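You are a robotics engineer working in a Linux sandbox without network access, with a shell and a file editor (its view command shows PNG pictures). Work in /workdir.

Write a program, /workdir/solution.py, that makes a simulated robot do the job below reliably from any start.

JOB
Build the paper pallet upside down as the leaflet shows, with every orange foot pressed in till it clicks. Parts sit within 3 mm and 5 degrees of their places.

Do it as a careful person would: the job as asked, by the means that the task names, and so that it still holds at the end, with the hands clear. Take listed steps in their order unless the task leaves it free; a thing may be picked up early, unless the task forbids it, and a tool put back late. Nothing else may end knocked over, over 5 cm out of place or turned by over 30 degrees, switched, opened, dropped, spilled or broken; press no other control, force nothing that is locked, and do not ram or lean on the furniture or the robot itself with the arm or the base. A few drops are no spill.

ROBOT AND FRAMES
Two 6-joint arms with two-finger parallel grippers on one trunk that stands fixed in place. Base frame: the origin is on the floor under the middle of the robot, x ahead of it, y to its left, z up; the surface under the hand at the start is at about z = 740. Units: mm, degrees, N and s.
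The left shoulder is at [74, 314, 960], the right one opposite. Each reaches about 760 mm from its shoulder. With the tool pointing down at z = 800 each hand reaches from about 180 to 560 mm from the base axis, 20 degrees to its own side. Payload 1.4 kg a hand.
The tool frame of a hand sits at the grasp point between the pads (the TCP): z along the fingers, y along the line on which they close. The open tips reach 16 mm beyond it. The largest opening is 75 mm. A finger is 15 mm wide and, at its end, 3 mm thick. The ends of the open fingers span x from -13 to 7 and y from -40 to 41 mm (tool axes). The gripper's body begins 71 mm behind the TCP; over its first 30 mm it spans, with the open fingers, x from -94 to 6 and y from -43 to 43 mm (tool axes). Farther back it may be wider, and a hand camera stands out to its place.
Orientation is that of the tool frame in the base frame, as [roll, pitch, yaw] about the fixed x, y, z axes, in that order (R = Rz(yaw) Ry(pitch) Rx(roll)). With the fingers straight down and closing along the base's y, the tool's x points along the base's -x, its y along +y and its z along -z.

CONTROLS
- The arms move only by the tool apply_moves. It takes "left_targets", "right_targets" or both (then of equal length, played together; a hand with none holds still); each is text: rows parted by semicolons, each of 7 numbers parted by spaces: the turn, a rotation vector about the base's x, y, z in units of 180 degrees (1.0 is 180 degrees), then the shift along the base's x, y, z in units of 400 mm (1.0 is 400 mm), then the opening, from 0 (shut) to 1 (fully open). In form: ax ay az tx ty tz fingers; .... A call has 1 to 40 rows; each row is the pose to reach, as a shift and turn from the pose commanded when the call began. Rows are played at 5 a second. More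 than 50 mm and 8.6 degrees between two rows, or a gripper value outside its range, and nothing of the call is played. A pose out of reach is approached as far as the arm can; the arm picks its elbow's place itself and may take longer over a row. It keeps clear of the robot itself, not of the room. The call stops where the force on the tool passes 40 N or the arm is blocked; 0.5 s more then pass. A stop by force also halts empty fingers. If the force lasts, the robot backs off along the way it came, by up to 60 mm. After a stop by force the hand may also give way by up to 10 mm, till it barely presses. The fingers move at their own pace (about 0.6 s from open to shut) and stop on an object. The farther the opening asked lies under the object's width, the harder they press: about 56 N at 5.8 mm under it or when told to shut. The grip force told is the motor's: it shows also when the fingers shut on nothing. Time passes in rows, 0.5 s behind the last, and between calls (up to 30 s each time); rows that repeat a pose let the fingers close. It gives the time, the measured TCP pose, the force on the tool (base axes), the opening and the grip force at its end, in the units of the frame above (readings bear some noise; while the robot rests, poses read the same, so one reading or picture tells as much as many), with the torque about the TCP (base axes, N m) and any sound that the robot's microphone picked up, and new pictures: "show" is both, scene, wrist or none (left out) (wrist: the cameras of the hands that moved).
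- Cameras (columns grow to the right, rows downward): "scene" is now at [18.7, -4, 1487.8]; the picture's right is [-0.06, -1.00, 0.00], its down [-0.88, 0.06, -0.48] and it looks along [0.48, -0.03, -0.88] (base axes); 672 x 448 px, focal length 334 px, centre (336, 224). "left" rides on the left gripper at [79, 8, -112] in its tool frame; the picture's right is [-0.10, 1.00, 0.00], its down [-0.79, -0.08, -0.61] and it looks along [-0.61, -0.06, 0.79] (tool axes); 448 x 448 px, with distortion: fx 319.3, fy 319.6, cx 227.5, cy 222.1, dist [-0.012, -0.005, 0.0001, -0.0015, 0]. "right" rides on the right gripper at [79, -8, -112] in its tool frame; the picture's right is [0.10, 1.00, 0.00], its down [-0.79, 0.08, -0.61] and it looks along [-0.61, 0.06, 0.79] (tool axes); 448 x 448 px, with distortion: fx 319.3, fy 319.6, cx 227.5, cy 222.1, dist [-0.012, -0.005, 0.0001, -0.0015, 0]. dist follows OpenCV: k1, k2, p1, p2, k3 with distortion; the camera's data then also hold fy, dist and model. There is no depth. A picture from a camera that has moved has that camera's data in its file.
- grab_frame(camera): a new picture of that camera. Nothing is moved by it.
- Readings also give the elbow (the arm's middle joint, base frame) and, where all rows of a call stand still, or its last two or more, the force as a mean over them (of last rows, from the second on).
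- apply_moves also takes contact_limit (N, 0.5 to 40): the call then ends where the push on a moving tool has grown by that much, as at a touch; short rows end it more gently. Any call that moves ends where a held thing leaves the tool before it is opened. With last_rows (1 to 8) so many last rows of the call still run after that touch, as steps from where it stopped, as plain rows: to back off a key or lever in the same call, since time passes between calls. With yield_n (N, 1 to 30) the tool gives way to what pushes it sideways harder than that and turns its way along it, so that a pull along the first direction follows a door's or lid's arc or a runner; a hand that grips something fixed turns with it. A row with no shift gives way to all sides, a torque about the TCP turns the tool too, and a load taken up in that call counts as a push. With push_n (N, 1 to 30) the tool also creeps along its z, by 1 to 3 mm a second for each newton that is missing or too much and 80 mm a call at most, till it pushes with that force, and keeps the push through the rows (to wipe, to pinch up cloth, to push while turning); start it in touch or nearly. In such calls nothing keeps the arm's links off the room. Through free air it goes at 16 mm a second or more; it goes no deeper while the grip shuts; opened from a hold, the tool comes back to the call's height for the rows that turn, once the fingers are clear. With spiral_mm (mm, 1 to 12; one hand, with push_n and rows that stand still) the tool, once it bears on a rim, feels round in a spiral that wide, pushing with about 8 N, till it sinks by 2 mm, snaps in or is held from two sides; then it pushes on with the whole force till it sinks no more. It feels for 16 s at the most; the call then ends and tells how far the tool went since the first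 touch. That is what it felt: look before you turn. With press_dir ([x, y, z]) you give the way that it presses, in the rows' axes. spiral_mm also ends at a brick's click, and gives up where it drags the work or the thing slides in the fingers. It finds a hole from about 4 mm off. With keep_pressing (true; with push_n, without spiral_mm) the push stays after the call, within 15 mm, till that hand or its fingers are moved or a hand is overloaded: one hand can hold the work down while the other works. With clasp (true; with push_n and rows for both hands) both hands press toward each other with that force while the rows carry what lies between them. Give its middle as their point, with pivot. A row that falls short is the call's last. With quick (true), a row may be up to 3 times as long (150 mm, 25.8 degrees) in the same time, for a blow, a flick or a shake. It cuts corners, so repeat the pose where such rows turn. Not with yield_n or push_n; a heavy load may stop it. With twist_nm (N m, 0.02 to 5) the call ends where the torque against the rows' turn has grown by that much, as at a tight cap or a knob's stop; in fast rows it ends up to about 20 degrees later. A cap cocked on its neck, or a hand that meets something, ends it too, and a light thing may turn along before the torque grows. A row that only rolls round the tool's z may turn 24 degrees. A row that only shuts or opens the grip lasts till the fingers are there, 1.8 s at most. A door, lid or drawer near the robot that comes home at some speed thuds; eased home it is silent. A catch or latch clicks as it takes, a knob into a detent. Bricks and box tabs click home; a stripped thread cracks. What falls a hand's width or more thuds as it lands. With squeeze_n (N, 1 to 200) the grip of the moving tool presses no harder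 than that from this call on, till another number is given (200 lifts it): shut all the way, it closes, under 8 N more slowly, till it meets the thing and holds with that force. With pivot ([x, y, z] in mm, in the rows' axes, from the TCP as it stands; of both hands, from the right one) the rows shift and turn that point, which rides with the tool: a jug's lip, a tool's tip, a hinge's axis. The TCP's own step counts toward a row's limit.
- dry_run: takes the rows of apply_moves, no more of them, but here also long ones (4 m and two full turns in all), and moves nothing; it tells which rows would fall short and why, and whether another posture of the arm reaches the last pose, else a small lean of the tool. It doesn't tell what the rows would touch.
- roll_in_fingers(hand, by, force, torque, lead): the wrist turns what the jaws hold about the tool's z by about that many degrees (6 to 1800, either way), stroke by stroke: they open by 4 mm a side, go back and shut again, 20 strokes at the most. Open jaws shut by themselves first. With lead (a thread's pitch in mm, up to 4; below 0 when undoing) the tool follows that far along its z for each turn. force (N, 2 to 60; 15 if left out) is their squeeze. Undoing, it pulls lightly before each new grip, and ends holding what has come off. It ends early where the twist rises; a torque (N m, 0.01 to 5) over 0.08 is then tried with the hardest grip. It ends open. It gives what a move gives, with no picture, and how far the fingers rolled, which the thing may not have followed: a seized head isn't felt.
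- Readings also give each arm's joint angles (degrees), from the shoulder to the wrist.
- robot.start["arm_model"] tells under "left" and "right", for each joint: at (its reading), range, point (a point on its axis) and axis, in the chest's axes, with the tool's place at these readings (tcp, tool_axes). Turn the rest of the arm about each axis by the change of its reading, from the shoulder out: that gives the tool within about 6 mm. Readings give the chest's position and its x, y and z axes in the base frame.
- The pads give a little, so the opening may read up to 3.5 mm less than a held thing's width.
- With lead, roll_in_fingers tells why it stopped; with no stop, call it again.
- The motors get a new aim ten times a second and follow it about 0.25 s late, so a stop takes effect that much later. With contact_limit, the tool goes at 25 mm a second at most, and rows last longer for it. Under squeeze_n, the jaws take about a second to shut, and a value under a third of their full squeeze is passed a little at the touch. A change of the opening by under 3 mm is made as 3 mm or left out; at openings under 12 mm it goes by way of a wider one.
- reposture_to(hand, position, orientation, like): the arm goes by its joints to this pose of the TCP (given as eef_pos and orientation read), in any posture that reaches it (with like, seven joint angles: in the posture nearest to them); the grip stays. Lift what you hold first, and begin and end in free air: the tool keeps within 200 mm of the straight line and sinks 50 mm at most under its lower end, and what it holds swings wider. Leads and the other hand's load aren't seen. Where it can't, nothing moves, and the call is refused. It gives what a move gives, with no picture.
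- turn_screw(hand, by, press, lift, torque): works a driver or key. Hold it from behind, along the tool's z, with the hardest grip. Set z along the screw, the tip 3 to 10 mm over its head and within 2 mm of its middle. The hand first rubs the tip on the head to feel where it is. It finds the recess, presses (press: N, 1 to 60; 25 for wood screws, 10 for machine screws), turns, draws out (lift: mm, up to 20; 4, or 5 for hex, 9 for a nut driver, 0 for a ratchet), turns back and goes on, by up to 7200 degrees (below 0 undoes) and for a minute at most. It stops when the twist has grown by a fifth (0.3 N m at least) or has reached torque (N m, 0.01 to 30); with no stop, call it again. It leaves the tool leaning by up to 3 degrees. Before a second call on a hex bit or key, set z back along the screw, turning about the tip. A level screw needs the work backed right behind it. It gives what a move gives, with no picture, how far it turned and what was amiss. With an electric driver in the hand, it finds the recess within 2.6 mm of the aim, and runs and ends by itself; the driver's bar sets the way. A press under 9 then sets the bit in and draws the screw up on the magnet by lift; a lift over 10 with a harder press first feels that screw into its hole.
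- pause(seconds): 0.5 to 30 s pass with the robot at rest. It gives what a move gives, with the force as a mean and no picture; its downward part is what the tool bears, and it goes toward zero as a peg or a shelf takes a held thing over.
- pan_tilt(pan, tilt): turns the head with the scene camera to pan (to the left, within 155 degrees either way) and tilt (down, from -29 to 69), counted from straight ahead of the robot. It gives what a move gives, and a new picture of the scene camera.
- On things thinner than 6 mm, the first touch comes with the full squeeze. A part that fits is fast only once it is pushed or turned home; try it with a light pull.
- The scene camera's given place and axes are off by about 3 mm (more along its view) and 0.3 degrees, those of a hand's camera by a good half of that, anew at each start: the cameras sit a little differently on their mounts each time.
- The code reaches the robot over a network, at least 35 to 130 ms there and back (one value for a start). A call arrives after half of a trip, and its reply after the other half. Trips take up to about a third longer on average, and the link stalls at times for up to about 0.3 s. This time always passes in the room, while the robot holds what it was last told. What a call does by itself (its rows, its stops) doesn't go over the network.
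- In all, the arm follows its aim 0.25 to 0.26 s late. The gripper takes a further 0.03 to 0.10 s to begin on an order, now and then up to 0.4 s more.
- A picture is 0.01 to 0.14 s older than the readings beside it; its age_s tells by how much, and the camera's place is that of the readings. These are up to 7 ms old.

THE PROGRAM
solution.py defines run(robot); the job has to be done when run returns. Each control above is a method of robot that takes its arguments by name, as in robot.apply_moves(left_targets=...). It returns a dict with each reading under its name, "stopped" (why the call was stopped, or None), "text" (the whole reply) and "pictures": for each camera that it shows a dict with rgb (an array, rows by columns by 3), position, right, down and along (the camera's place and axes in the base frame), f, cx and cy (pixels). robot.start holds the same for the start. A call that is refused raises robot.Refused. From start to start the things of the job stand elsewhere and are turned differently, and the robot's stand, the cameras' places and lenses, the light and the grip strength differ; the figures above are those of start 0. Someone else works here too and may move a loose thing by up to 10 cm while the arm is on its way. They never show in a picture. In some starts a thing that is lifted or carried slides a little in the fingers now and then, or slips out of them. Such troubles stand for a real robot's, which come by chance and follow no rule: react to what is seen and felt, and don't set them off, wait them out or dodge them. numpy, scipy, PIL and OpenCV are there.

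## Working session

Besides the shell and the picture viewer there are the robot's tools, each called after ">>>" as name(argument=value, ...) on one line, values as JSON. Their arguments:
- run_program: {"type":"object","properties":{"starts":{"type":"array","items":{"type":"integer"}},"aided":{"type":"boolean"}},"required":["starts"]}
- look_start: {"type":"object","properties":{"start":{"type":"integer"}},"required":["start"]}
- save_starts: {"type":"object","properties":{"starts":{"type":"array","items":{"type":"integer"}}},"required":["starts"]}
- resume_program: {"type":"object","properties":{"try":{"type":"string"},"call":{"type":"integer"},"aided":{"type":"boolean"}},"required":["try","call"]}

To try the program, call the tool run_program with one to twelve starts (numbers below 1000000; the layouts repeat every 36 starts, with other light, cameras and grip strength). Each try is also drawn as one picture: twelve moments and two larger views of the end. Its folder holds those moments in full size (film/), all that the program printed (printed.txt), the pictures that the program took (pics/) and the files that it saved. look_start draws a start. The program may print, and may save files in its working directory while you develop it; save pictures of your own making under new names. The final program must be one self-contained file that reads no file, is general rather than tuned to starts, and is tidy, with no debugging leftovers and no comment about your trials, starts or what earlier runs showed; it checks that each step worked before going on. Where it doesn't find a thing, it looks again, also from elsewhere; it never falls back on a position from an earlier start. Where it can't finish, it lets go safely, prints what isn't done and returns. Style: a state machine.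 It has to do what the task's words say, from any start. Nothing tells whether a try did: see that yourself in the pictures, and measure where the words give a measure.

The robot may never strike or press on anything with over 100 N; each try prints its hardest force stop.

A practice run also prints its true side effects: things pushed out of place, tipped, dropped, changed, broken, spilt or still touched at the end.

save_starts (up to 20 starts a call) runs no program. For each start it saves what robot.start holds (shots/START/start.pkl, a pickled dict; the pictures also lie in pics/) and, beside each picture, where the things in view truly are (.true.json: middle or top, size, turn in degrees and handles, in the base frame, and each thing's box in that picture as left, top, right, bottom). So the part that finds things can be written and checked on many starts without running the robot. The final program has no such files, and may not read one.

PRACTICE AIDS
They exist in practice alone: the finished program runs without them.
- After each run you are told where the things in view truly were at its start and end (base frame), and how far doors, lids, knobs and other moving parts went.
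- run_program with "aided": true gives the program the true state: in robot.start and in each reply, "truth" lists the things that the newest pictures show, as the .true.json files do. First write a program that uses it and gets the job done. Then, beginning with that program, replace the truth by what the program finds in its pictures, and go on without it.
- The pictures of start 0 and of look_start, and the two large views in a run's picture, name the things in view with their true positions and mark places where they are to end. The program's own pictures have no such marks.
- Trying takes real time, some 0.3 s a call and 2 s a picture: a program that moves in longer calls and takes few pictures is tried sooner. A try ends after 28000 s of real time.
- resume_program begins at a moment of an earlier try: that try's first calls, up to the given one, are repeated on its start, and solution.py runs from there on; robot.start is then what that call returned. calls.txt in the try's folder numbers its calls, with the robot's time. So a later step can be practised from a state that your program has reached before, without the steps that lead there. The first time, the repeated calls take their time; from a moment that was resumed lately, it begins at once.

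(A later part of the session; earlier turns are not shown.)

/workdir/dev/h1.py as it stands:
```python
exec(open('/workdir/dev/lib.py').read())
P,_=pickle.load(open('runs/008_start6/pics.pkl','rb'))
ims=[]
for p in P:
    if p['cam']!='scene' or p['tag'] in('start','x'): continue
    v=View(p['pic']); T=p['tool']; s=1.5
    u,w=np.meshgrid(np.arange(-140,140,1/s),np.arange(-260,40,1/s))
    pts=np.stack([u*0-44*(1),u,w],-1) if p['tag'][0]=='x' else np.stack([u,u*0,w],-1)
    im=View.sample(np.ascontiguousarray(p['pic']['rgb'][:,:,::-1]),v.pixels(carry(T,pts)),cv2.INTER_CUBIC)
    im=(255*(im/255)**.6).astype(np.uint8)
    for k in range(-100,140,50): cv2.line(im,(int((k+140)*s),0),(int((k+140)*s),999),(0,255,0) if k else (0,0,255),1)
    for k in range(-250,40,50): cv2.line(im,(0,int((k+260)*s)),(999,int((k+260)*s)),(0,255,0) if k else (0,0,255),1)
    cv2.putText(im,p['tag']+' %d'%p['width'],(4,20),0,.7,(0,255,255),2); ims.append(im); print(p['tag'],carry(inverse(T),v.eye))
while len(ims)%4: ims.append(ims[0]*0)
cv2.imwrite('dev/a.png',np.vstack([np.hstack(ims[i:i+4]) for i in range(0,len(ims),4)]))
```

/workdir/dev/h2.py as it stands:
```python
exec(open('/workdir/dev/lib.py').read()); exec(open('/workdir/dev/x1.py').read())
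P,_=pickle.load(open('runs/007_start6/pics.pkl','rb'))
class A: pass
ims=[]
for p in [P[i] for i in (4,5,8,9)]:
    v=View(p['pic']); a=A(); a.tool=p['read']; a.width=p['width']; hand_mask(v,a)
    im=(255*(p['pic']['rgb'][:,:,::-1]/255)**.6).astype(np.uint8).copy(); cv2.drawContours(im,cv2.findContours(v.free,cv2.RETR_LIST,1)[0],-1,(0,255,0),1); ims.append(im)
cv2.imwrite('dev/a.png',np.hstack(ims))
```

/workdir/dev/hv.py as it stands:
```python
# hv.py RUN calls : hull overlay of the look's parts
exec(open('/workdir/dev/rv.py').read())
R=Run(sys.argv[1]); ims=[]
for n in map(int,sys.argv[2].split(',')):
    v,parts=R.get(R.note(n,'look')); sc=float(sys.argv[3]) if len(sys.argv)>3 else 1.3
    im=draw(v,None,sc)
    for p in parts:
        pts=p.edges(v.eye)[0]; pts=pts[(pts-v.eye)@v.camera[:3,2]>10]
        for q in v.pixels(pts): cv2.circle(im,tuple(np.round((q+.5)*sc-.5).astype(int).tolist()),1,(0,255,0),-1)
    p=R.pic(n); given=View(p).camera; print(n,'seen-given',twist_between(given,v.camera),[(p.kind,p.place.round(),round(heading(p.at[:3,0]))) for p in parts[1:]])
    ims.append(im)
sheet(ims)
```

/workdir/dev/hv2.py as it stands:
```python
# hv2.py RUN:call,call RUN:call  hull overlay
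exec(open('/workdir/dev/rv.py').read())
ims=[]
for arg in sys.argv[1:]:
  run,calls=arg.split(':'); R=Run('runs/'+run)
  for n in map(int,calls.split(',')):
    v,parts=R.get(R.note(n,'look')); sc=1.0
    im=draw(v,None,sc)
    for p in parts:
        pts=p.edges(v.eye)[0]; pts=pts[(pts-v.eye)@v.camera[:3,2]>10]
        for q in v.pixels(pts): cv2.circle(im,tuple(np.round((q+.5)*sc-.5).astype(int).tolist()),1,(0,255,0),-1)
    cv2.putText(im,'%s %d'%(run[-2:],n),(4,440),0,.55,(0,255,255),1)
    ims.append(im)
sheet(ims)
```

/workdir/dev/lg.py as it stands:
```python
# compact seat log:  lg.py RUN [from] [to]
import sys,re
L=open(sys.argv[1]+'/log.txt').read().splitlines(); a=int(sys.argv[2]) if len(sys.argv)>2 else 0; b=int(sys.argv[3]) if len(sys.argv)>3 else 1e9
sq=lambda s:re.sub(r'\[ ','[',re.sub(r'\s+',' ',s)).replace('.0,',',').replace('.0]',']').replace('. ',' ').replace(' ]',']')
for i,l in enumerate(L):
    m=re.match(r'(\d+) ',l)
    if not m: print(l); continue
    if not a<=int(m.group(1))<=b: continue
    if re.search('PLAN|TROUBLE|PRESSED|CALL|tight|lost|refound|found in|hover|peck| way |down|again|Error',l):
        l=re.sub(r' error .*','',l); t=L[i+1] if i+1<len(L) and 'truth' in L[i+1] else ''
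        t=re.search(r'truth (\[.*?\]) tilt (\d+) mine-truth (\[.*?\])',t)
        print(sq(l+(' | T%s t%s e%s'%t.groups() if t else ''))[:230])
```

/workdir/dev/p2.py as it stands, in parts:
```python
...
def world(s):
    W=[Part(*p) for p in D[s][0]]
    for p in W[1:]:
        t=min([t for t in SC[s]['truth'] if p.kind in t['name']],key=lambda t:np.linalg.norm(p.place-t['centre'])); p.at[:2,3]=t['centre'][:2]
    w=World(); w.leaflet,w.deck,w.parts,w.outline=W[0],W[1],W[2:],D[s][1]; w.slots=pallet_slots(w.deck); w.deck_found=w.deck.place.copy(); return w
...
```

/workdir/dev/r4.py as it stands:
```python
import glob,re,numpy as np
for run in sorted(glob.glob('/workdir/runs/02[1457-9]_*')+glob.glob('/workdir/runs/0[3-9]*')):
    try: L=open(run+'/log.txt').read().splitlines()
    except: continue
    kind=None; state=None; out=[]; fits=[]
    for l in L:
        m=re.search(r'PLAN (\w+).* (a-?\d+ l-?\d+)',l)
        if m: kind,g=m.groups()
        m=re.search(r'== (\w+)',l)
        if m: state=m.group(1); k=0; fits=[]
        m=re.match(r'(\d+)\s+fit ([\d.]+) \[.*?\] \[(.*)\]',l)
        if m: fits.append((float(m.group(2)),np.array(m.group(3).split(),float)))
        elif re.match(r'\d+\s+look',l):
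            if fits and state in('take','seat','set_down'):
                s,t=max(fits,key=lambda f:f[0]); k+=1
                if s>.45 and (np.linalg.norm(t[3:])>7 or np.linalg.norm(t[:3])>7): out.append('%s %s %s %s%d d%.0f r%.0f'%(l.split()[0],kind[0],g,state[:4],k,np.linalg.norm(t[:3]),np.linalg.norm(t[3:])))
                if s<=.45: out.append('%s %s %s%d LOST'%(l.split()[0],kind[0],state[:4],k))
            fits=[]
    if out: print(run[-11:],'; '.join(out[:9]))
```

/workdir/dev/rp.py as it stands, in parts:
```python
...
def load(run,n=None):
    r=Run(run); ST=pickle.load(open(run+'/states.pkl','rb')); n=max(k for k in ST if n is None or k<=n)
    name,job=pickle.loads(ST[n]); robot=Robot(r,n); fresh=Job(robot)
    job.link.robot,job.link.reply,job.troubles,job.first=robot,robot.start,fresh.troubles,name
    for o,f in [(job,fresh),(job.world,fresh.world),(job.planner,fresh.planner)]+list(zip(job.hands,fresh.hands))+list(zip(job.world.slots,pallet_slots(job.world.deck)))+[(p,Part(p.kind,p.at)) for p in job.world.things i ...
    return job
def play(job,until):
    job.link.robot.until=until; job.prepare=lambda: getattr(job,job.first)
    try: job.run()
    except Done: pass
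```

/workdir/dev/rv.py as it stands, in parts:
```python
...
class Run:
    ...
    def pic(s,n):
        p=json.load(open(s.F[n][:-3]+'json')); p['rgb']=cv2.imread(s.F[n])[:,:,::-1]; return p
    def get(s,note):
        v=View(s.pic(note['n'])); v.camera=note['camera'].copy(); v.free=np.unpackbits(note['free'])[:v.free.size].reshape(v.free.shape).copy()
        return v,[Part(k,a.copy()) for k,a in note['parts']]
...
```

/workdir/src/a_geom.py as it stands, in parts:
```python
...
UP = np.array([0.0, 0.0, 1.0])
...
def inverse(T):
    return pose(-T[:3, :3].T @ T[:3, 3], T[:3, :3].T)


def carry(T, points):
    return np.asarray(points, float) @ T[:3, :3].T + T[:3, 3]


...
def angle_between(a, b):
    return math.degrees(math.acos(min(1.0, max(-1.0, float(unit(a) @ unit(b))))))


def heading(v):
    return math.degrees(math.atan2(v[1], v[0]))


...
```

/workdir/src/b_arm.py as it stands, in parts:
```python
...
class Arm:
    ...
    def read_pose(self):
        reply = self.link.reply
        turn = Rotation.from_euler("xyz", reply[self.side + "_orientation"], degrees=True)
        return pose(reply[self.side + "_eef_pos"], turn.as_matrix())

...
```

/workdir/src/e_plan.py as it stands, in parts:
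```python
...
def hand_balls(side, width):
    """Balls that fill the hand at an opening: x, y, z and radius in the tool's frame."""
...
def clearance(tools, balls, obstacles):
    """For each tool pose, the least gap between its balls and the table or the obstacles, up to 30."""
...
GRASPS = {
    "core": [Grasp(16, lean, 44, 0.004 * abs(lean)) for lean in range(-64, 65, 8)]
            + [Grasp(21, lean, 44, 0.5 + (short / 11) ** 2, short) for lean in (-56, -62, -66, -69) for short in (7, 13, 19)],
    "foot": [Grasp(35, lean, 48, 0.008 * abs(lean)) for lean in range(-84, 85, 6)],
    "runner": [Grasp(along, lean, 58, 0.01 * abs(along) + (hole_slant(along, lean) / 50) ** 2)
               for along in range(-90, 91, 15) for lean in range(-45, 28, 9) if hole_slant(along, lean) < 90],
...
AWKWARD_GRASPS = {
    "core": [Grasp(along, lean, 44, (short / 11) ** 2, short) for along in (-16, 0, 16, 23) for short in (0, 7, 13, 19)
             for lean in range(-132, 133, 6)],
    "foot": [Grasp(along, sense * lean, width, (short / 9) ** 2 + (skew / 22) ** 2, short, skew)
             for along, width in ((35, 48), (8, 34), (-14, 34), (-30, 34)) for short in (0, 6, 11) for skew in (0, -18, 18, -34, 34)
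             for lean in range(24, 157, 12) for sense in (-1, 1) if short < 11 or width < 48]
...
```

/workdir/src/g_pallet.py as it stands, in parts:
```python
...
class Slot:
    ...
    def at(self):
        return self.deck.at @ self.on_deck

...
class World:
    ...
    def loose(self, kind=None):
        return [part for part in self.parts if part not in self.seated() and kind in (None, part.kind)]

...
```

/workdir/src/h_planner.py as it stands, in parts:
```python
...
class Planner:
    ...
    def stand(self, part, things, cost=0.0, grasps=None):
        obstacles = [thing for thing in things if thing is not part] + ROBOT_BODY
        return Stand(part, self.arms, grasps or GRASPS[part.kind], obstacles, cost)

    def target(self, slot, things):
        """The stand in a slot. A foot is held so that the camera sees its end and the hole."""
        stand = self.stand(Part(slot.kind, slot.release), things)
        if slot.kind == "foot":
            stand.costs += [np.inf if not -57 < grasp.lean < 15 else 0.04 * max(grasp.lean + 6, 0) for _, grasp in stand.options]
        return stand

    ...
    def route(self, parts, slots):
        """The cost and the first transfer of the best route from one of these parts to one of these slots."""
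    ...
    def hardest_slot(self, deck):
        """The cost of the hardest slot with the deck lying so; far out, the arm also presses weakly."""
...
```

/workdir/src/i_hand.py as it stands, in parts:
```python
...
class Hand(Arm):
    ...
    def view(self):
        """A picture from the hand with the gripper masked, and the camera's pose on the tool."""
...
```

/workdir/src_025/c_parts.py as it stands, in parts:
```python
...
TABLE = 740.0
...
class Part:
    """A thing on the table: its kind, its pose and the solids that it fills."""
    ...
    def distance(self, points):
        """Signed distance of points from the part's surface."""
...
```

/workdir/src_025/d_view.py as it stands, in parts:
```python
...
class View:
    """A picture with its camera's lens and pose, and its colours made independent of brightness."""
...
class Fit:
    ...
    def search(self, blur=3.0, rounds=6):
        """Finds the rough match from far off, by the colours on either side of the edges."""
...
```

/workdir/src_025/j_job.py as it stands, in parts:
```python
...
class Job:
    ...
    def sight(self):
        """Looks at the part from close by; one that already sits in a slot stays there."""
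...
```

```bash
cd /workdir && python dev/lg.py runs/029_start53 0 30 | cut -c1-200 | head; cat > dev/r11.py <<'EOF'
exec(open('/workdir/dev/rp.py').read())
job=load('runs/029_start53',159); P=job.planner; W=job.world
for h in job.hands: print(h.side,h.calibration.x[:6],h.calibration.x[12:27])
slots=[s for s in W.slots if s.kind=='runner']
for s in slots:
    st=P.target(s,W.things); print(s.at[:3,3],heading(s.at[:3,0]),[(st.options[o][0].side[0],st.options[o][1].along,st.options[o][1].lean,round(st.costs[o],1)) for o in np.argsort(st.costs)[:8]])
    print('  route',P.route(W.loose('runner'),[s])[0])
    st=P.stand(Part('runner',s.release),W.things,grasps=AWKWARD_GRASPS['runner']); print('   awk',[(st.options[o][0].side[0],st.options[o][1].along,st.options[o][1].lean,round(st.costs[o],1)) for o in np.argsort(st.costs)[:8]])
print(P.hardest_slot(W.deck), W.deck.place, W.deck_found)
print([(g.along,g.lean,round(g.cost,1)) for g in GRASPS['runner']])
EOF
python dev/r11.py
```

```text
29 PLAN core left [307.5 305.6 770] -> [265.5 153.7 780] slot a16 l0 s0 k0 0.0
left [ 0.46  0.52  0.16  2.74  0.65 -0.9 ] [12.18 -4.12 -1.81  0.15 -0.57 -0.   -0.29  0.36  0.37  0.11  0.12  0.    0.08 -0.06  0.43]
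right [ 0.62  1.39 -1.78 -2.95  1.84  1.62] [-22.54  -6.31  -1.77   0.14  -0.32   0.     0.51  -0.15  -0.87  -0.1   -0.15   0.     0.07  -0.55   0.07]
[575.31  17.53 812.  ] -94.72222336084093 [('l', -90, -45, np.float64(inf)), ('l', -90, -36, np.float64(inf)), ('l', -90, -27, np.float64(inf)), ('l', -90, -18, np.float64(inf)), ('l', -90, -9, np.float64(inf)), ('l', -90, 0, np.float64(inf)), ('l', -90, 9, np.float64(inf)), ('l', -90, 18, np.float64(inf))]
  route inf
   awk [('r', -50, -60, np.float64(1.3)), ('r', -75, -60, np.float64(1.3)), ('l', -25, -60, np.float64(1.4)), ('r', -100, -60, np.float64(1.4)), ('r', -25, -60, np.float64(1.5)), ('r', -125, -60, np.float64(1.5)), ('r', 125, 45, np.float64(1.6)), ('l', -50, -60, np.float64(1.7))]
[415.85  30.7  812.  ] -94.72222336084093 [('l', -45, -18, np.float64(0.5)), ('l', -60, 0, np.float64(0.5)), ('l', -60, -9, np.float64(0.5)), ('r', -45, -18, np.float64(0.6)), ('l', -75, 0, np.float64(0.6)), ('l', -60, -18, np.float64(0.6)), ('l', -75, -9, np.float64(0.7)), ('l', -60, 9, np.float64(0.7))]
  route 1.9314195995506704
   awk [('l', 0, -15, np.float64(0.1)), ('l', 0, -30, np.float64(0.2)), ('r', 0, -30, np.float64(0.2)), ('l', -25, -15, np.float64(0.2)), ('l', 25, -15, np.float64(0.2)), ('l', 25, -30, np.float64(0.3)), ('l', -25, -30, np.float64(0.3)), ('r', -25, -30, np.float64(0.3))]
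[256.4   43.87 812.  ] -94.72222336084093 [('l', -60, 0, np.float64(0.4)), ('l', -60, 9, np.float64(0.4)), ('l', -60, -9, np.float64(0.5)), ('l', -45, -18, np.float64(0.5)), ('r', -45, -18, np.float64(0.5)), ('r', -60, -9, np.float64(0.5)), ('l', -75, 9, np.float64(0.5)), ('l', -75, 0, np.float64(0.5))]
  route 1.8285464926214456
   awk [('l', 0, -15, np.float64(0.1)), ('l', 0, 0, np.float64(0.1)), ('r', 0, -15, np.float64(0.1)), ('r', 0, -30, np.float64(0.2)), ('l', -25, 0, np.float64(0.2)), ('l', -25, -15, np.float64(0.2)), ('l', 0, -30, np.float64(0.2)), ('l', 25, -15, np.float64(0.2))]
20 [415.85  30.7  750.  ] [447.48  49.82 750.  ]
[(-90, -45, np.float64(3.3)), (-90, -36, np.float64(2.7)), (-90, -27, np.float64(2.2)), (-90, -18, np.float64(1.8)), (-90, -9, np.float64(1.4)), (-90, 0, np.float64(1.2)), (-90, 9, np.float64(1.0)), (-90, 18, np.float64(0.9)), (-90, 27, np.float64(0.9)), (-75, -45, np.float64(3.1)), (-75, -36, np.float64(2.4)), (-75, -27, np.float64(1.9)), (-75, -18, np.float64(1.4)), (-75, -9, np.float64(1.1)), (-75, 0, np.float64(0.9)), (-75, 9, np.float64(0.8)), (-75, 18, np.float64(0.8)), (-75, 27, np.float64(0.8)), (-60, -45, np.float64(2.8)), (-60, -36, np.float64(2.1)), (-60, -27, np.float64(1.5)), (-60, -18, np.float64(1.1)), (-60, -9, np.float64(0.8)), (-60, 0, np.float64(0.7)), (-60, 9, np.float64(0.6)), (-60, 18, np.float64(0.6)), (-60, 27, np.float64(0.7)), (-45, -45, np.float64(2.4)), (-45, -36, np.float64(1.7)), (-45, -27, np.float64(1.1)), (-45, -18, np.float64(0.8)), (-30, -45, np.float64(2.0)), (-30, -36, np.float64(1.2)), (-30, -27, np.float64(2.6)), (-15, -45, np.float64(1.5)), (-15, -36, np.float64(2.7)), (-15, -27, np.float64(2.4)), (0, -45, np.float64(2.8)), (0, -36, np.float64(2.5)), (0, -27, np.float64(2.2)), (0, -18, np.float64(1.9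)), (15, -45, np.float64(3.0)), (15, -36, np.float64(2.6)), (15, -27, np.float64(2.3)), (15, -18, np.float64(2.0)), (30, -45, np.float64(3.1)), (30, -36, np.float64(2.7)), (30, -27, np.float64(2.4)), (30, -18, np.float64(2.0)), (45, -45, np.float64(3.2)), (45, -36, np.float64(2.8)), (45, -27, np.float64(2.4)), (45, -18, np.float64(2.1)), (45, -9, np.float64(1.8)), (60, -45, np.float64(3.3)), (60, -36, np.float64(2.9)), (60, -27, np.float64(2.5)), (60, -18, np.float64(2.1)), (60, -9, np.float64(1.8)), (60, 0, np.float64(1.5)), (60, 9, np.float64(1.3)), (75, -45, np.float64(3.4)), (75, -36, np.float64(3.0)), (75, -27, np.float64(2.6)), (75, -18, np.float64(2.2)), (75, -9, np.float64(1.8)), (75, 0, np.float64(1.6)), (75, 9, np.float64(1.3)), (75, 18, np.float64(1.1)), (75, 27, np.float64(0.9)), (90, -45, np.float64(3.5)), (90, -36, np.float64(3.0)), (90, -27, np.float64(2.6)), (90, -18, np.float64(2.2)), (90, -9, np.float64(1.9)), (90, 0, np.float64(1.6)), (90, 9, np.float64(1.3)), (90, 18, np.float64(1.1)), (90, 27, np.float64(1.0))]
```

```bash
cd /workdir && python dev/lg.py runs/029_start71 254 276 | cut -c1-200; python dev/ov.py runs/029_start71 254,264-274 1 raw
```

```text
254 PLAN foot left [479.4 583.5 761.4] -> [383.8 200.5 801] a35 l36 s0 k0 2.7
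261 again [-0.5 0 0.6]
264 == set_down
268 down [0.9 -3.2 10.2 -0.2 -0.4 -0.6] 10.1
270 down [4.5 -7.3 10.6 -1.3 -1.5 -0.5] 10.0
274 lost runner [475.7 120.1 812] seated 0.9753086419753086
274 lost core [363.9 121 780] seated 0.7918660287081336
274 lost core [583 121.1 780] seated 0.8178368121442124
274 found in slot core [584.3 121.6 780] [56.3 36.2 37 28.4 9.9 15.9 19.4 30.7 49.8 46.7 31.5 20.2 14.9 13.4 17.7 19.7 26.6 12.5 24.6 16.6 23.8 26.7 30 36.3 20.6]
274 PLAN core left [585.1 121.5 780] -> [364.3 120.4 780] slot a16 l-24 s0 k0 0.4
276 TROUBLE a core lies otherwise than planned
```

View /workdir/dev/a.png

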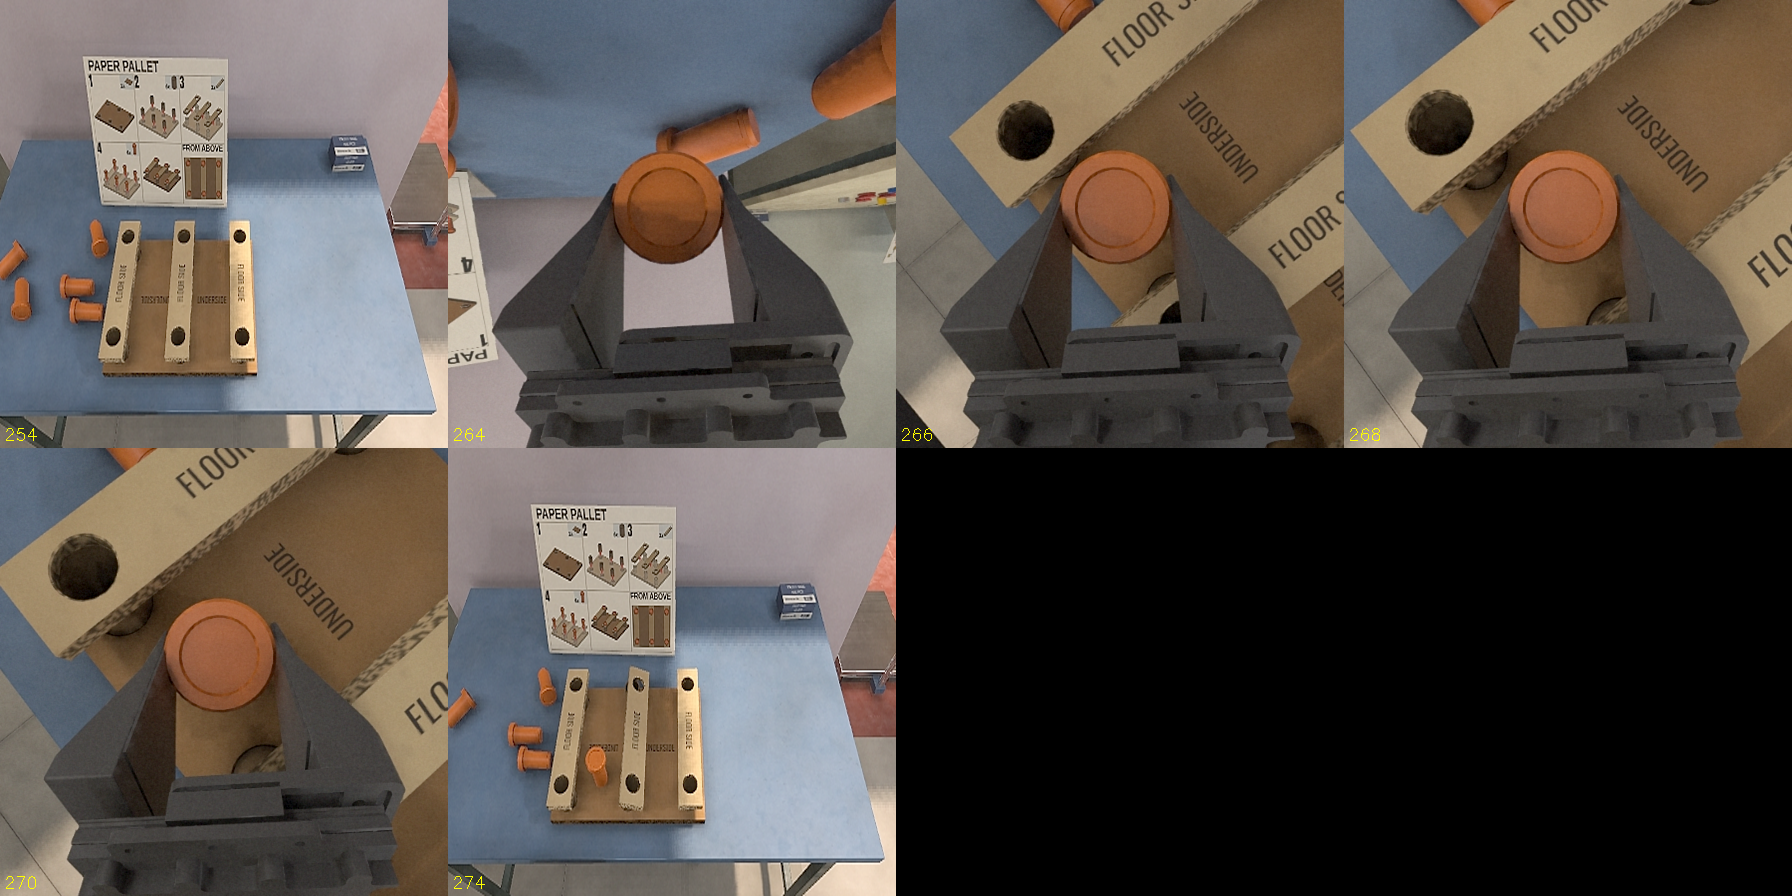

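```bash
cd /workdir && cat > dev/r12.py <<'EOF'
exec(open('/workdir/dev/rp.py').read())
job=load('runs/029_start71',254); W=job.world; h=job.hands[0]
run=[s.part for s in W.slots if s.kind=='runner']; at=[r.at.copy() for r in run]
for until in (254,266,268,270):
    job=load('runs/029_start71',254); play(job,until); h=job.hands[0]; t=job.transfer
    tool=t.put if until==254 else h.sight.view.camera@inverse(inverse(h.read_pose())@View(job.link.robot.r.pic(until)).camera)
    b=hand_balls('left',64 if until==254 else 47); pts=carry(tool,b[:,:3]); g=np.min([Part('runner',a).distance(pts) for a in at],axis=0)-b[:,3]
    print(until,tool[:3,3],[(b[i].round(),round(g[i],1)) for i in np.argsort(g)[:3]])
    R=Part('runner',at[1]); e=np.array([(x,y,8) for x in np.linspace(-150,150,31) for y in (-29,0,29)]); loc=carry(inverse(tool)@R.at,e)
    if until==268: print(loc[(loc[:,0]>-120)&(np.abs(loc[:,1])<75)&(loc[:,2]<-10)].round().tolist())
r=Run('runs/029_start71')
for n in range(264,274):
    c=r.C[n][2]; print(n+1,r.C[n][0],c.get('left_force'),c.get('left_width'),[(t['centre'],t['tilt']) for t in c.get('truth') or [] if 'runner' in t['name']] if r.C[n][0]=='grab_frame' else '')
EOF
python dev/r12.py
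```

```text
254 [384.9  202.05 838.57] [(array([-80.,  46., -63.,  14.]), np.float64(8.7)), (array([-63.,  43., -49.,  11.]), np.float64(9.9)), (array([-30.,  39., -21.,   7.]), np.float64(10.8))]
266 [383.17 202.75 881.75] [(array([-80.,  37., -63.,  14.]), np.float64(53.1)), (array([-63.,  35., -49.,  11.]), np.float64(54.1)), (array([ -5., -26.,  14.,   2.]), np.float64(54.4))]
268 [386.33 196.21 845.81] [(array([-80.,  37., -63.,  14.]), np.float64(2.6)), (array([-63.,  35., -49.,  11.]), np.float64(6.9)), (array([-63., -35., -49.,  11.]), np.float64(10.0))]
[[-51.0, 67.0, -11.0], [-55.0, 59.0, -15.0], [-59.0, 51.0, -19.0], [-77.0, 68.0, -35.0], [-63.0, 43.0, -24.0], [-81.0, 60.0, -40.0], [-50.0, 18.0, -12.0], [-68.0, 35.0, -28.0], [-85.0, 52.0, -44.0], [-54.0, 10.0, -16.0], [-72.0, 27.0, -32.0], [-89.0, 44.0, -48.0], [-58.0, 2.0, -21.0], [-76.0, 19.0, -37.0], [-93.0, 36.0, -52.0], [-63.0, -6.0, -25.0], [-80.0, 11.0, -41.0], [-97.0, 28.0, -57.0], [-67.0, -14.0, -29.0], [-84.0, 3.0, -45.0], [-101.0, 20.0, -61.0], [-71.0, -22.0, -33.0], [-88.0, -5.0, -49.0], [-105.0, 12.0, -65.0]]
270 [388.69 193.06 846.37] [(array([-80.,  37., -63.,  14.]), np.float64(4.5)), (array([-63., -35., -49.,  11.]), np.float64(7.8)), (array([-63.,  35., -49.,  11.]), np.float64(8.5))]
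265 apply_moves [0.2, -0.5, 1.1] 46.4 
266 grab_frame None None [([475.0, 280.0, 812.0], 0), ([475.0, -39.0, 812.0], 0), ([475.0, 120.0, 812.0], 0)]
267 apply_moves [-4.7, 1.4, 13.1] 46.4 
268 grab_frame None None [([475.0, 280.0, 812.0], 0), ([475.0, -39.0, 812.0], 0), ([477.0, 117.0, 820.0], 10)]
269 apply_moves [-5.8, -0.5, 14.2] 46.4 
270 grab_frame None None [([475.0, 280.0, 812.0], 0), ([475.0, -39.0, 812.0], 0), ([480.0, 115.0, 822.0], 17)]
271 apply_moves [-5.3, -0.4, 15.1] 64.2 
272 apply_moves [1.1, 0.1, -2.1] 64.3 
273 apply_moves [0.7, -0.9, -2.2] 64.3 
274 grab_frame None None [([476.0, 280.0, 812.0], 0), ([475.0, -39.0, 812.0], 0), ([475.0, 104.0, 815.0], 20)]
```

```bash
cd /workdir && cat >> dev/r12.py <<'EOF'
print('---')
for until in (254,264,266,268):
    job=load('runs/029_start71',254); play(job,until); h=job.hands[0]; t=job.transfer
    tool=t.put if until==254 else h.tool
    print(until,tool[:3,3],'z',tool[:3,2],'y',tool[:3,1],'lean',angle_between(tool[:3,2],-UP), h.hold is not None and (h.hold[:3,3],h.hold[:3,2]))
    for w in (47,64): print('   ',w,clearance(np.array([tool]),hand_balls('left',w),[Part('runner',a) for a in at]))
EOF
python dev/r12.py | sed -n '/---/,$p'; python dev/r4.py 2>&1 | tail -32 | cut -c1-200
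```

```text
---
254 [384.9  202.05 838.57] z [ 0.34  0.48 -0.81] y [ 0.82 -0.57  0.  ] lean 36.0 (array([-15.48,  -4.02,  27.01]), array([-0.6 , -0.01, -0.8 ]))
    47 [8.7]
    64 [8.7]
264 [449.13 571.21 832.58] z [ 0.69  0.29 -0.66] y [-0.38  0.93  0.  ] lean 48.76138272376039 (array([-23.98,  -4.76,  25.32]), array([ 0.69,  0.02, -0.72]))
    47 [30.]
    64 [30.]
266 [383.17 202.75 881.75] z [ 0.33  0.47 -0.81] y [ 0.82 -0.57  0.01] lean 35.45452575994294 (array([-24.07,  -2.83,  24.9 ]), array([ 0.69,  0.02, -0.72]))
    47 [30.]
    64 [30.]
268 [386.8  196.67 845.8 ] z [ 0.43  0.55 -0.72] y [ 0.81 -0.58  0.03] lean 44.182265355092824 (array([-24.01,  -3.05,  24.78]), array([ 0.69,  0.02, -0.72]))
    47 [2.64]
    64 [3.32]
021_start14 49 c a16 l-8 seat2 d8 r2; 159 c seat2 LOST; 161 c a16 l-24 seat3 d3 r7
021_start18 28 c a16 l-8 seat1 d8 r2; 32 c a16 l-8 seat3 d8 r3; 168 c set_2 LOST; 425 f a35 l36 set_1 d5 r7
/021_start2 176 r seat1 LOST
/021_start8 28 f take1 LOST; 191 r take1 LOST; 311 r take1 LOST
/021_start9 315 f a35 l36 set_2 d5 r8; 405 f a35 l36 set_1 d6 r11
024_start11 410 f take1 LOST; 521 f a35 l36 set_2 d7 r11
024_start13 303 f a8 l72 take1 d1 r12; 457 f set_3 LOST
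024_start19 414 f a-30 l-132 take1 d7 r5
024_start20 348 f set_3 LOST; 350 f set_4 LOST; 352 f set_5 LOST
024_start22 62 c a16 l0 seat4 d10 r2; 451 f a35 l36 set_1 d7 r9
/024_start5 53 c a16 l-8 seat3 d8 r2
025_start36 359 f set_2 LOST
025_start39 70 c a16 l-8 seat2 d8 r3
025_start44 96 c a16 l-8 take1 d8 r2
025_start46 287 f set_2 LOST; 289 f set_3 LOST
025_start50 51 c a16 l-8 seat3 d7 r12; 213 r a-45 l-18 seat1 d23 r17
025_start51 67 c a16 l0 seat3 d11 r2
025_start52 355 f set_2 LOST; 357 f set_3 LOST; 413 f set_2 LOST; 415 f set_3 LOST
025_start53 93 c a16 l0 seat4 d9 r3; 208 r seat1 LOST; 210 r seat2 LOST; 242 r take1 LOST
025_start54 41 c a16 l-8 seat2 d8 r3; 150 c a16 l-40 set_2 d5 r9; 326 f set_2 LOST
025_start59 173 r take1 LOST; 175 r seat1 LOST; 232 r a-45 l-18 seat12 d14 r3
025_start63 64 c a16 l-8 seat3 d8 r2
029_start50 51 c a16 l-8 seat2 d8 r3; 174 r a-30 l-36 take1 d7 r8; 322 f set_2 LOST
029_start53 66 c a16 l0 seat4 d9 r2; 70 c a16 l0 seat6 d14 r10
029_start61 164 r take1 LOST; 166 r take2 LOST
029_start64 347 f a35 l36 take1 d6 r8; 473 f a35 l36 set_1 d4 r7
029_start65 193 r a-45 l-18 seat7 d9 r5
029_start66 55 c a16 l0 seat4 d9 r2; 254 f set_2 LOST; 256 f set_3 LOST; 300 f set_2 LOST; 302 f set_3 LOST
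029_start67 345 f set_2 LOST
029_start69 163 r seat1 LOST; 165 r seat2 LOST; 167 r seat3 LOST; 169 r seat4 LOST
029_start70 154 r take1 LOST; 156 r take2 LOST
029_start71 185 r a-30 l-36 take1 d10 r1; 264 f a35 l36 take1 d6 r8
```

```bash
cd /workdir && cat > dev/r13.py <<'EOF'
exec(open('/workdir/dev/rp.py').read())
r=Run('runs/029_start71')
for n in (266,268,270,274):
    print(n,[{k:v for k,v in t.items() if k in('centre','tilt','yaw')} for t in r.C[n-1][2]['truth'] if abs(t['centre'][1]-160)<70 and t['centre'][0]<500 and 'core' not in t['name']])
print([t for t in r.C[267][2]['truth'] if 'runner' in t['name']][-1])
job=load('runs/029_start71',254); play(job,268); h=job.hands[0]; print(h.held.place, job.world.deck.place)
EOF
python dev/r13.py; grep -n "finger_rows\|profile" dev/h1.py dev/h2.py dev/hv.py dev/hv2.py | head -5
```

```text
266 [{'centre': [474.0, 120.0, 750.0], 'yaw': -90.0, 'tilt': 0}, {'centre': [475.0, 120.0, 812.0], 'yaw': -90.0, 'tilt': 0}, {'centre': [383.0, 203.0, 845.0], 'yaw': -136.0, 'tilt': 3}]
268 [{'centre': [474.0, 120.0, 750.0], 'yaw': -90.0, 'tilt': 0}, {'centre': [477.0, 117.0, 820.0], 'yaw': -89.0, 'tilt': 10}, {'centre': [390.0, 200.0, 811.0], 'yaw': -137.0, 'tilt': 10}]
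270 [{'centre': [474.0, 120.0, 750.0], 'yaw': -90.0, 'tilt': 0}, {'centre': [480.0, 115.0, 822.0], 'yaw': -88.0, 'tilt': 17}, {'centre': [395.0, 195.0, 810.0], 'yaw': -137.0, 'tilt': 11}]
274 [{'centre': [475.0, 121.0, 750.0], 'yaw': -90.0, 'tilt': 0}, {'centre': [475.0, 104.0, 815.0], 'yaw': -91.0, 'tilt': 20}, {'centre': [404.0, 196.0, 801.0], 'yaw': -137.0, 'tilt': 0}]
{'name': 'pallet runner', 'centre': [477.0, 117.0, 820.0], 'size': [58.0, 300.0, 16.0], 'yaw': -89.0, 'tilt': 10, 'foot_top_z': [800.0, 839.0]}
[384.71 197.38 811.23] [474.26 121.01 750.  ]
```

```bash
cd /workdir && cat > dev/r14.py <<'EOF'
exec(open('/workdir/dev/rp.py').read())
tot=0
for run in sorted(glob.glob('runs/02[459]_*')):
    r=Run(run); last={}
    for x in r.N:
        if x['tag']=='part': last[x['n']]=x
    out=[]
    for n,x in last.items():
        kind,at=x['parts'][0]; ts=[t for t in r.C[n-1][2].get('truth') or [] if kind in t['name']]
        if not ts or n<20: continue
        t=min(ts,key=lambda t:np.linalg.norm(at[:3,3]-t['centre'])); d=np.linalg.norm(at[:3,3]-t['centre'])
        a=angle_between(at[:3,2],UP); e=min(abs(a-t['tilt']),abs(180-a-t['tilt']) if kind=='core' else 99); tot+=1
        if e>4.5 and d<40: out.append('%d%s %d/%d (%d pts, view %d)'%(n,kind[0],a,t['tilt'],len(x['px']),angle_between(at[:3,2],x['camera'][:3,3]-at[:3,3])))
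    if out: print(run[5:],'; '.join(out)[:330])
print(tot)
EOF
python dev/r14.py
```

```text
024_start11 372f 0/6 (21 pts, view 2); 374f 0/6 (23 pts, view 2); 521f 10/1 (34 pts, view 9)
024_start13 267f 0/5 (20 pts, view 3); 269f 0/5 (20 pts, view 3)
024_start20 390f 0/5 (20 pts, view 2); 392f 0/5 (20 pts, view 2)
024_start21 264c 12/17 (42 pts, view 8)
024_start22 451f 8/4 (30 pts, view 8); 453f 3/11 (33 pts, view 10); 455f 3/16 (34 pts, view 10)
025_start44 184c 6/1 (13 pts, view 70)
025_start54 150c 9/1 (30 pts, view 59)
029_start64 347f 92/84 (30 pts, view 7); 349f 8/1 (29 pts, view 7); 351f 0/10 (28 pts, view 7); 353f 0/10 (29 pts, view 7); 473f 7/2 (30 pts, view 7); 475f 0/8 (30 pts, view 7); 477f 0/9 (30 pts, view 7)
029_start66 394f 0/5 (20 pts, view 2); 396f 0/5 (20 pts, view 2)
029_start71 264f 92/84 (28 pts, view 7); 266f 8/3 (30 pts, view 7); 268f 0/10 (30 pts, view 7); 270f 1/11 (29 pts, view 7); 276c 42/0 (64 pts, view 89)
4425
```

```bash
cd /workdir && for x in "029_start71 264" "029_start64 347" "029_start64 473" "024_start22 451" "024_start11 521" "025_start54 150" "025_start44 184" "025_start50 213" "025_start50 51"; do set -- $x; grep "^$2 .*fit " runs/$1/log.txt | cut -c1-120 | sed "s/^/$1 /"; done; python dev/ov.py runs/029_start64 347,473 1.5; cp dev/a.png dev/b.png
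```

```text
029_start71 264       fit 0.73 [22.] [ 2.5 -3.5 -1.3  0.  -0.   0.1]
029_start71 264       fit 0.89 [28.] [ 1.8 -4.4  4.   3.1 -7.6 -0.8]
029_start64 347       fit 0.77 [22.] [-1.2 -3.   0.2  0.   0.   0. ]
029_start64 347       fit 0.87 [30.] [-2.3 -2.   5.6 -2.5 -7.9  1.1]
029_start64 473       fit 0.79 [24.] [-1.1 -0.1 -1.6  0.2  0.1 -0. ]
029_start64 473       fit 0.93 [30.] [-0.1  4.4 -0.2  7.3 -1.6 -0.1]
024_start22 451       fit 0.75 [24.] [-1.9 -0.6 -0.8 -0.4  0.4  0. ]
024_start22 451       fit 0.9 [30.] [-6.5 -2.7  0.8 -3.9  7.6 -0.1]
024_start11 521       fit 0.8 [20.] [-0.5  0.3 -0.2 -0.1  0.1  0. ]
024_start11 521       fit 0.97 [34.] [-5.8 -3.8  2.  -6.9  8.6  0.5]
025_start54 150       fit 0.37 [3.] [-0.5 -0.  -0.  -0.1  0.4 -0. ]
025_start54 150       fit 0.47 [23.7] [ 0.  -0.6  5.4 -9.  -2.8 -0.2]
025_start44 184       fit 0.35 [3.7] [-0.1  0.1 -0.2  0.5  0.3  0. ]
025_start44 184       fit 0.59 [6.] [ 1.2 -3.  -0.7 -6.4 -1.  -0.1]
025_start50 213       fit 0.13 [110.] [-0.9 -0.2 -1.5  0.   1.2 -0.6]
025_start50 213       fit 0.79 [136.] [ -0.6   0.1 -22.9  -1.6  17.4   0.3]
025_start50 51       fit 0.19 [24.1] [-2.5 -0.3  0.7 -0.3  1.7  0. ]
025_start50 51       fit 0.81 [28.9] [-4.5 -2.1  5.4 -2.  11.5 -0.2]
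```

View /workdir/dev/a.png

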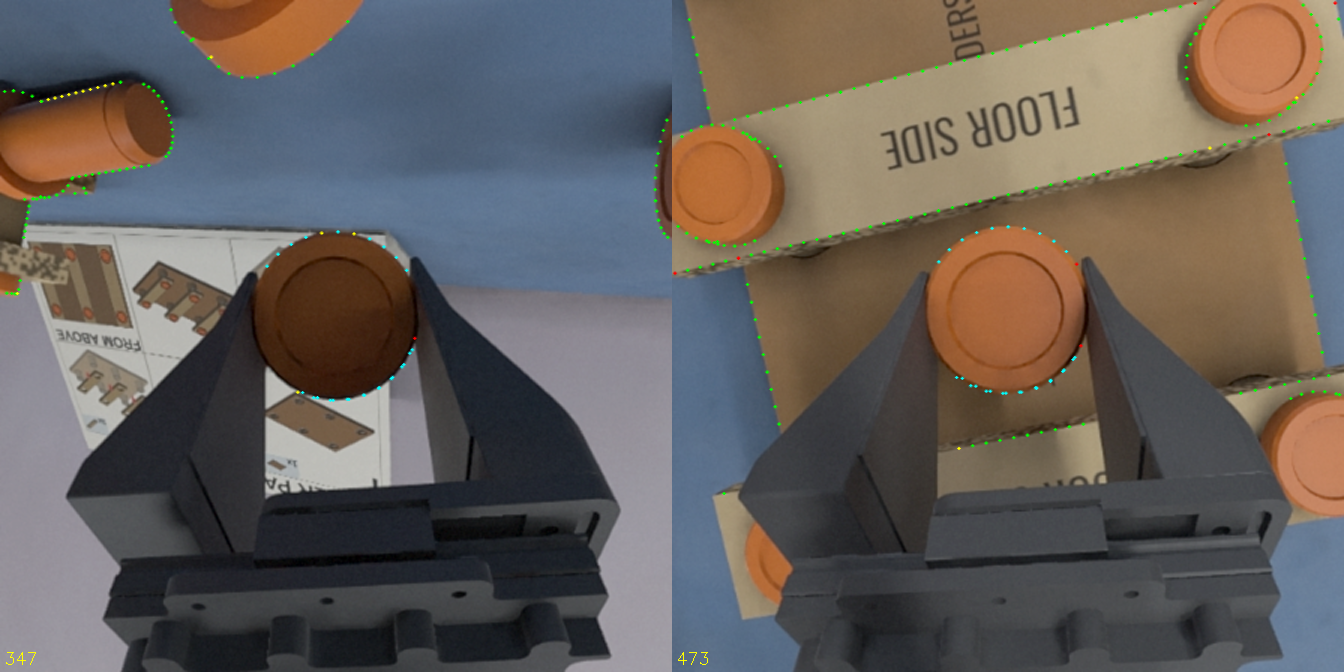

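```bash
cd /workdir && cat > dev/r15.py <<'EOF'
exec(open('/workdir/dev/rp.py').read())
import re
rows=[]
for run in sorted(glob.glob('runs/02[4589]_*')):
    r=Run(run); ST=pickle.load(open(run+'/states.pkl','rb')); L=open(run+'/log.txt').read().splitlines()
    for i,l in enumerate(L):
        if ' gripped' in l or ' hooked' in l:
            n=int(l.split()[0]); ks=[k for k in sorted(ST) if k>n]
            if not ks: continue
            side=[k for k in r.C[n-1][1] if 'targets' in k][0].split('_')[0]
            job=pickle.loads(ST[ks[0]])[1]; h=[h for h in job.hands if h.side==side][0]
            c=r.C[n-1-(' gripped' in l)][2]; q=np.delete(np.array(c[side+'_joint angles']),2); T=h.calibration.tool(q); w=c[side+'_width']
            pts=carry(T,[(x,s*(w/2+y),z) for x,z in ((-94,-58),) for y in (0,22) for s in (-1,1)])
            rows.append((round(pts[:,2].min()-TABLE,1),run[5:],n,round(angle_between(T[:3,2],-UP)),c[side+'_force'],[x.split(None,1)[1].strip()[:40] for x in L[i-2:i+1] if re.search('approach|again|hooked',x)]))
for x in sorted(rows)[:22]: print(*x)
EOF
python dev/r15.py
```

```text
4.9 024_start22 317 42 [1.0, 1.6, 2.0] ['approach [-2.4 -2.2 -1.4]', 'again [1.4 1.2 1.8]']
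5.5 029_start64 387 42 [-8.8, -0.3, 2.4] ['approach [-2.3  0.7  0.8]']
7.1 025_start44 414 37 [0.2, 0.2, 1.6] ['approach [ 1.6 -1.2  1.4]']
9.8 024_start21 350 37 [-0.4, -0.8, 2.2] ['approach [-0.4 -0.3 -0.6]']
15.4 024_start5 239 32 [5.0, 5.0, -2.2] ['approach [-3.2 -5.6 -4. ]', 'again [2.1 0.8 4.4]']
17.2 025_start51 407 32 [-8.0, -0.8, 1.4] ['approach [ 2.8 -0.2  3.5]', 'again [-1.1 -0.4  1.6]']
17.2 029_start70 367 36 [-0.4, -0.9, 1.6] ['approach [-4.1  0.3 -2.1]', 'again [2.  0.2 1.2]']
17.3 029_start64 425 36 [-0.6, 1.3, 2.3] ['approach [-0.2 -2.4  1.7]']
17.5 025_start39 422 36 [-1.1, -0.6, 1.3] ['approach [1.8 1.9 0.3]']
18.1 024_start11 408 33 [-5.1, 0.0, 1.4] ['approach [ 0.2  0.3 -0.5]']
18.4 024_start13 411 36 [-1.0, 0.8, 1.7] ['approach [-1.  -1.1  0.7]']
18.4 029_start62 254 36 [0.7, 1.7, 2.6] ['approach [-0.7 -0.2 -0.4]']
18.5 029_start66 226 32 [-1.4, 0.0, 1.0] ['approach [ 0.7 -1.3  0.5]']
18.6 024_start13 373 36 [0.0, 0.5, 1.9] ['approach [-0.6 -1.6  0.5]']
18.6 025_start59 480 32 [-0.2, 0.3, 1.6] ['approach [-0.2 -0.1 -0.1]']
18.6 025_start59 518 36 [0.4, -1.0, 2.1] ['approach [-0.5  0.8 -0.5]']
18.7 024_start16 314 36 [-0.4, 0.8, 1.7] ['approach [ 0.4  0.6 -0. ]']
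18.7 029_start50 382 32 [0.1, -1.6, 2.2] ['approach [0.7 0.5 0.5]']
18.7 029_start69 389 36 [-0.9, 0.3, 2.2] ['approach [-0.8 -0.8  0.1]']
18.8 025_start59 598 32 [0.4, -1.2, 1.8] ['approach [-0.6 -0.8  0.2]']
19.0 029_start61 253 32 [0.1, -2.7, 3.5] ['approach [ 2.2 -0.8  0.1]']
19.2 025_start51 536 36 [-0.4, 0.8, 1.3] ['approach [ 0.2 -0.7  0.1]']
```

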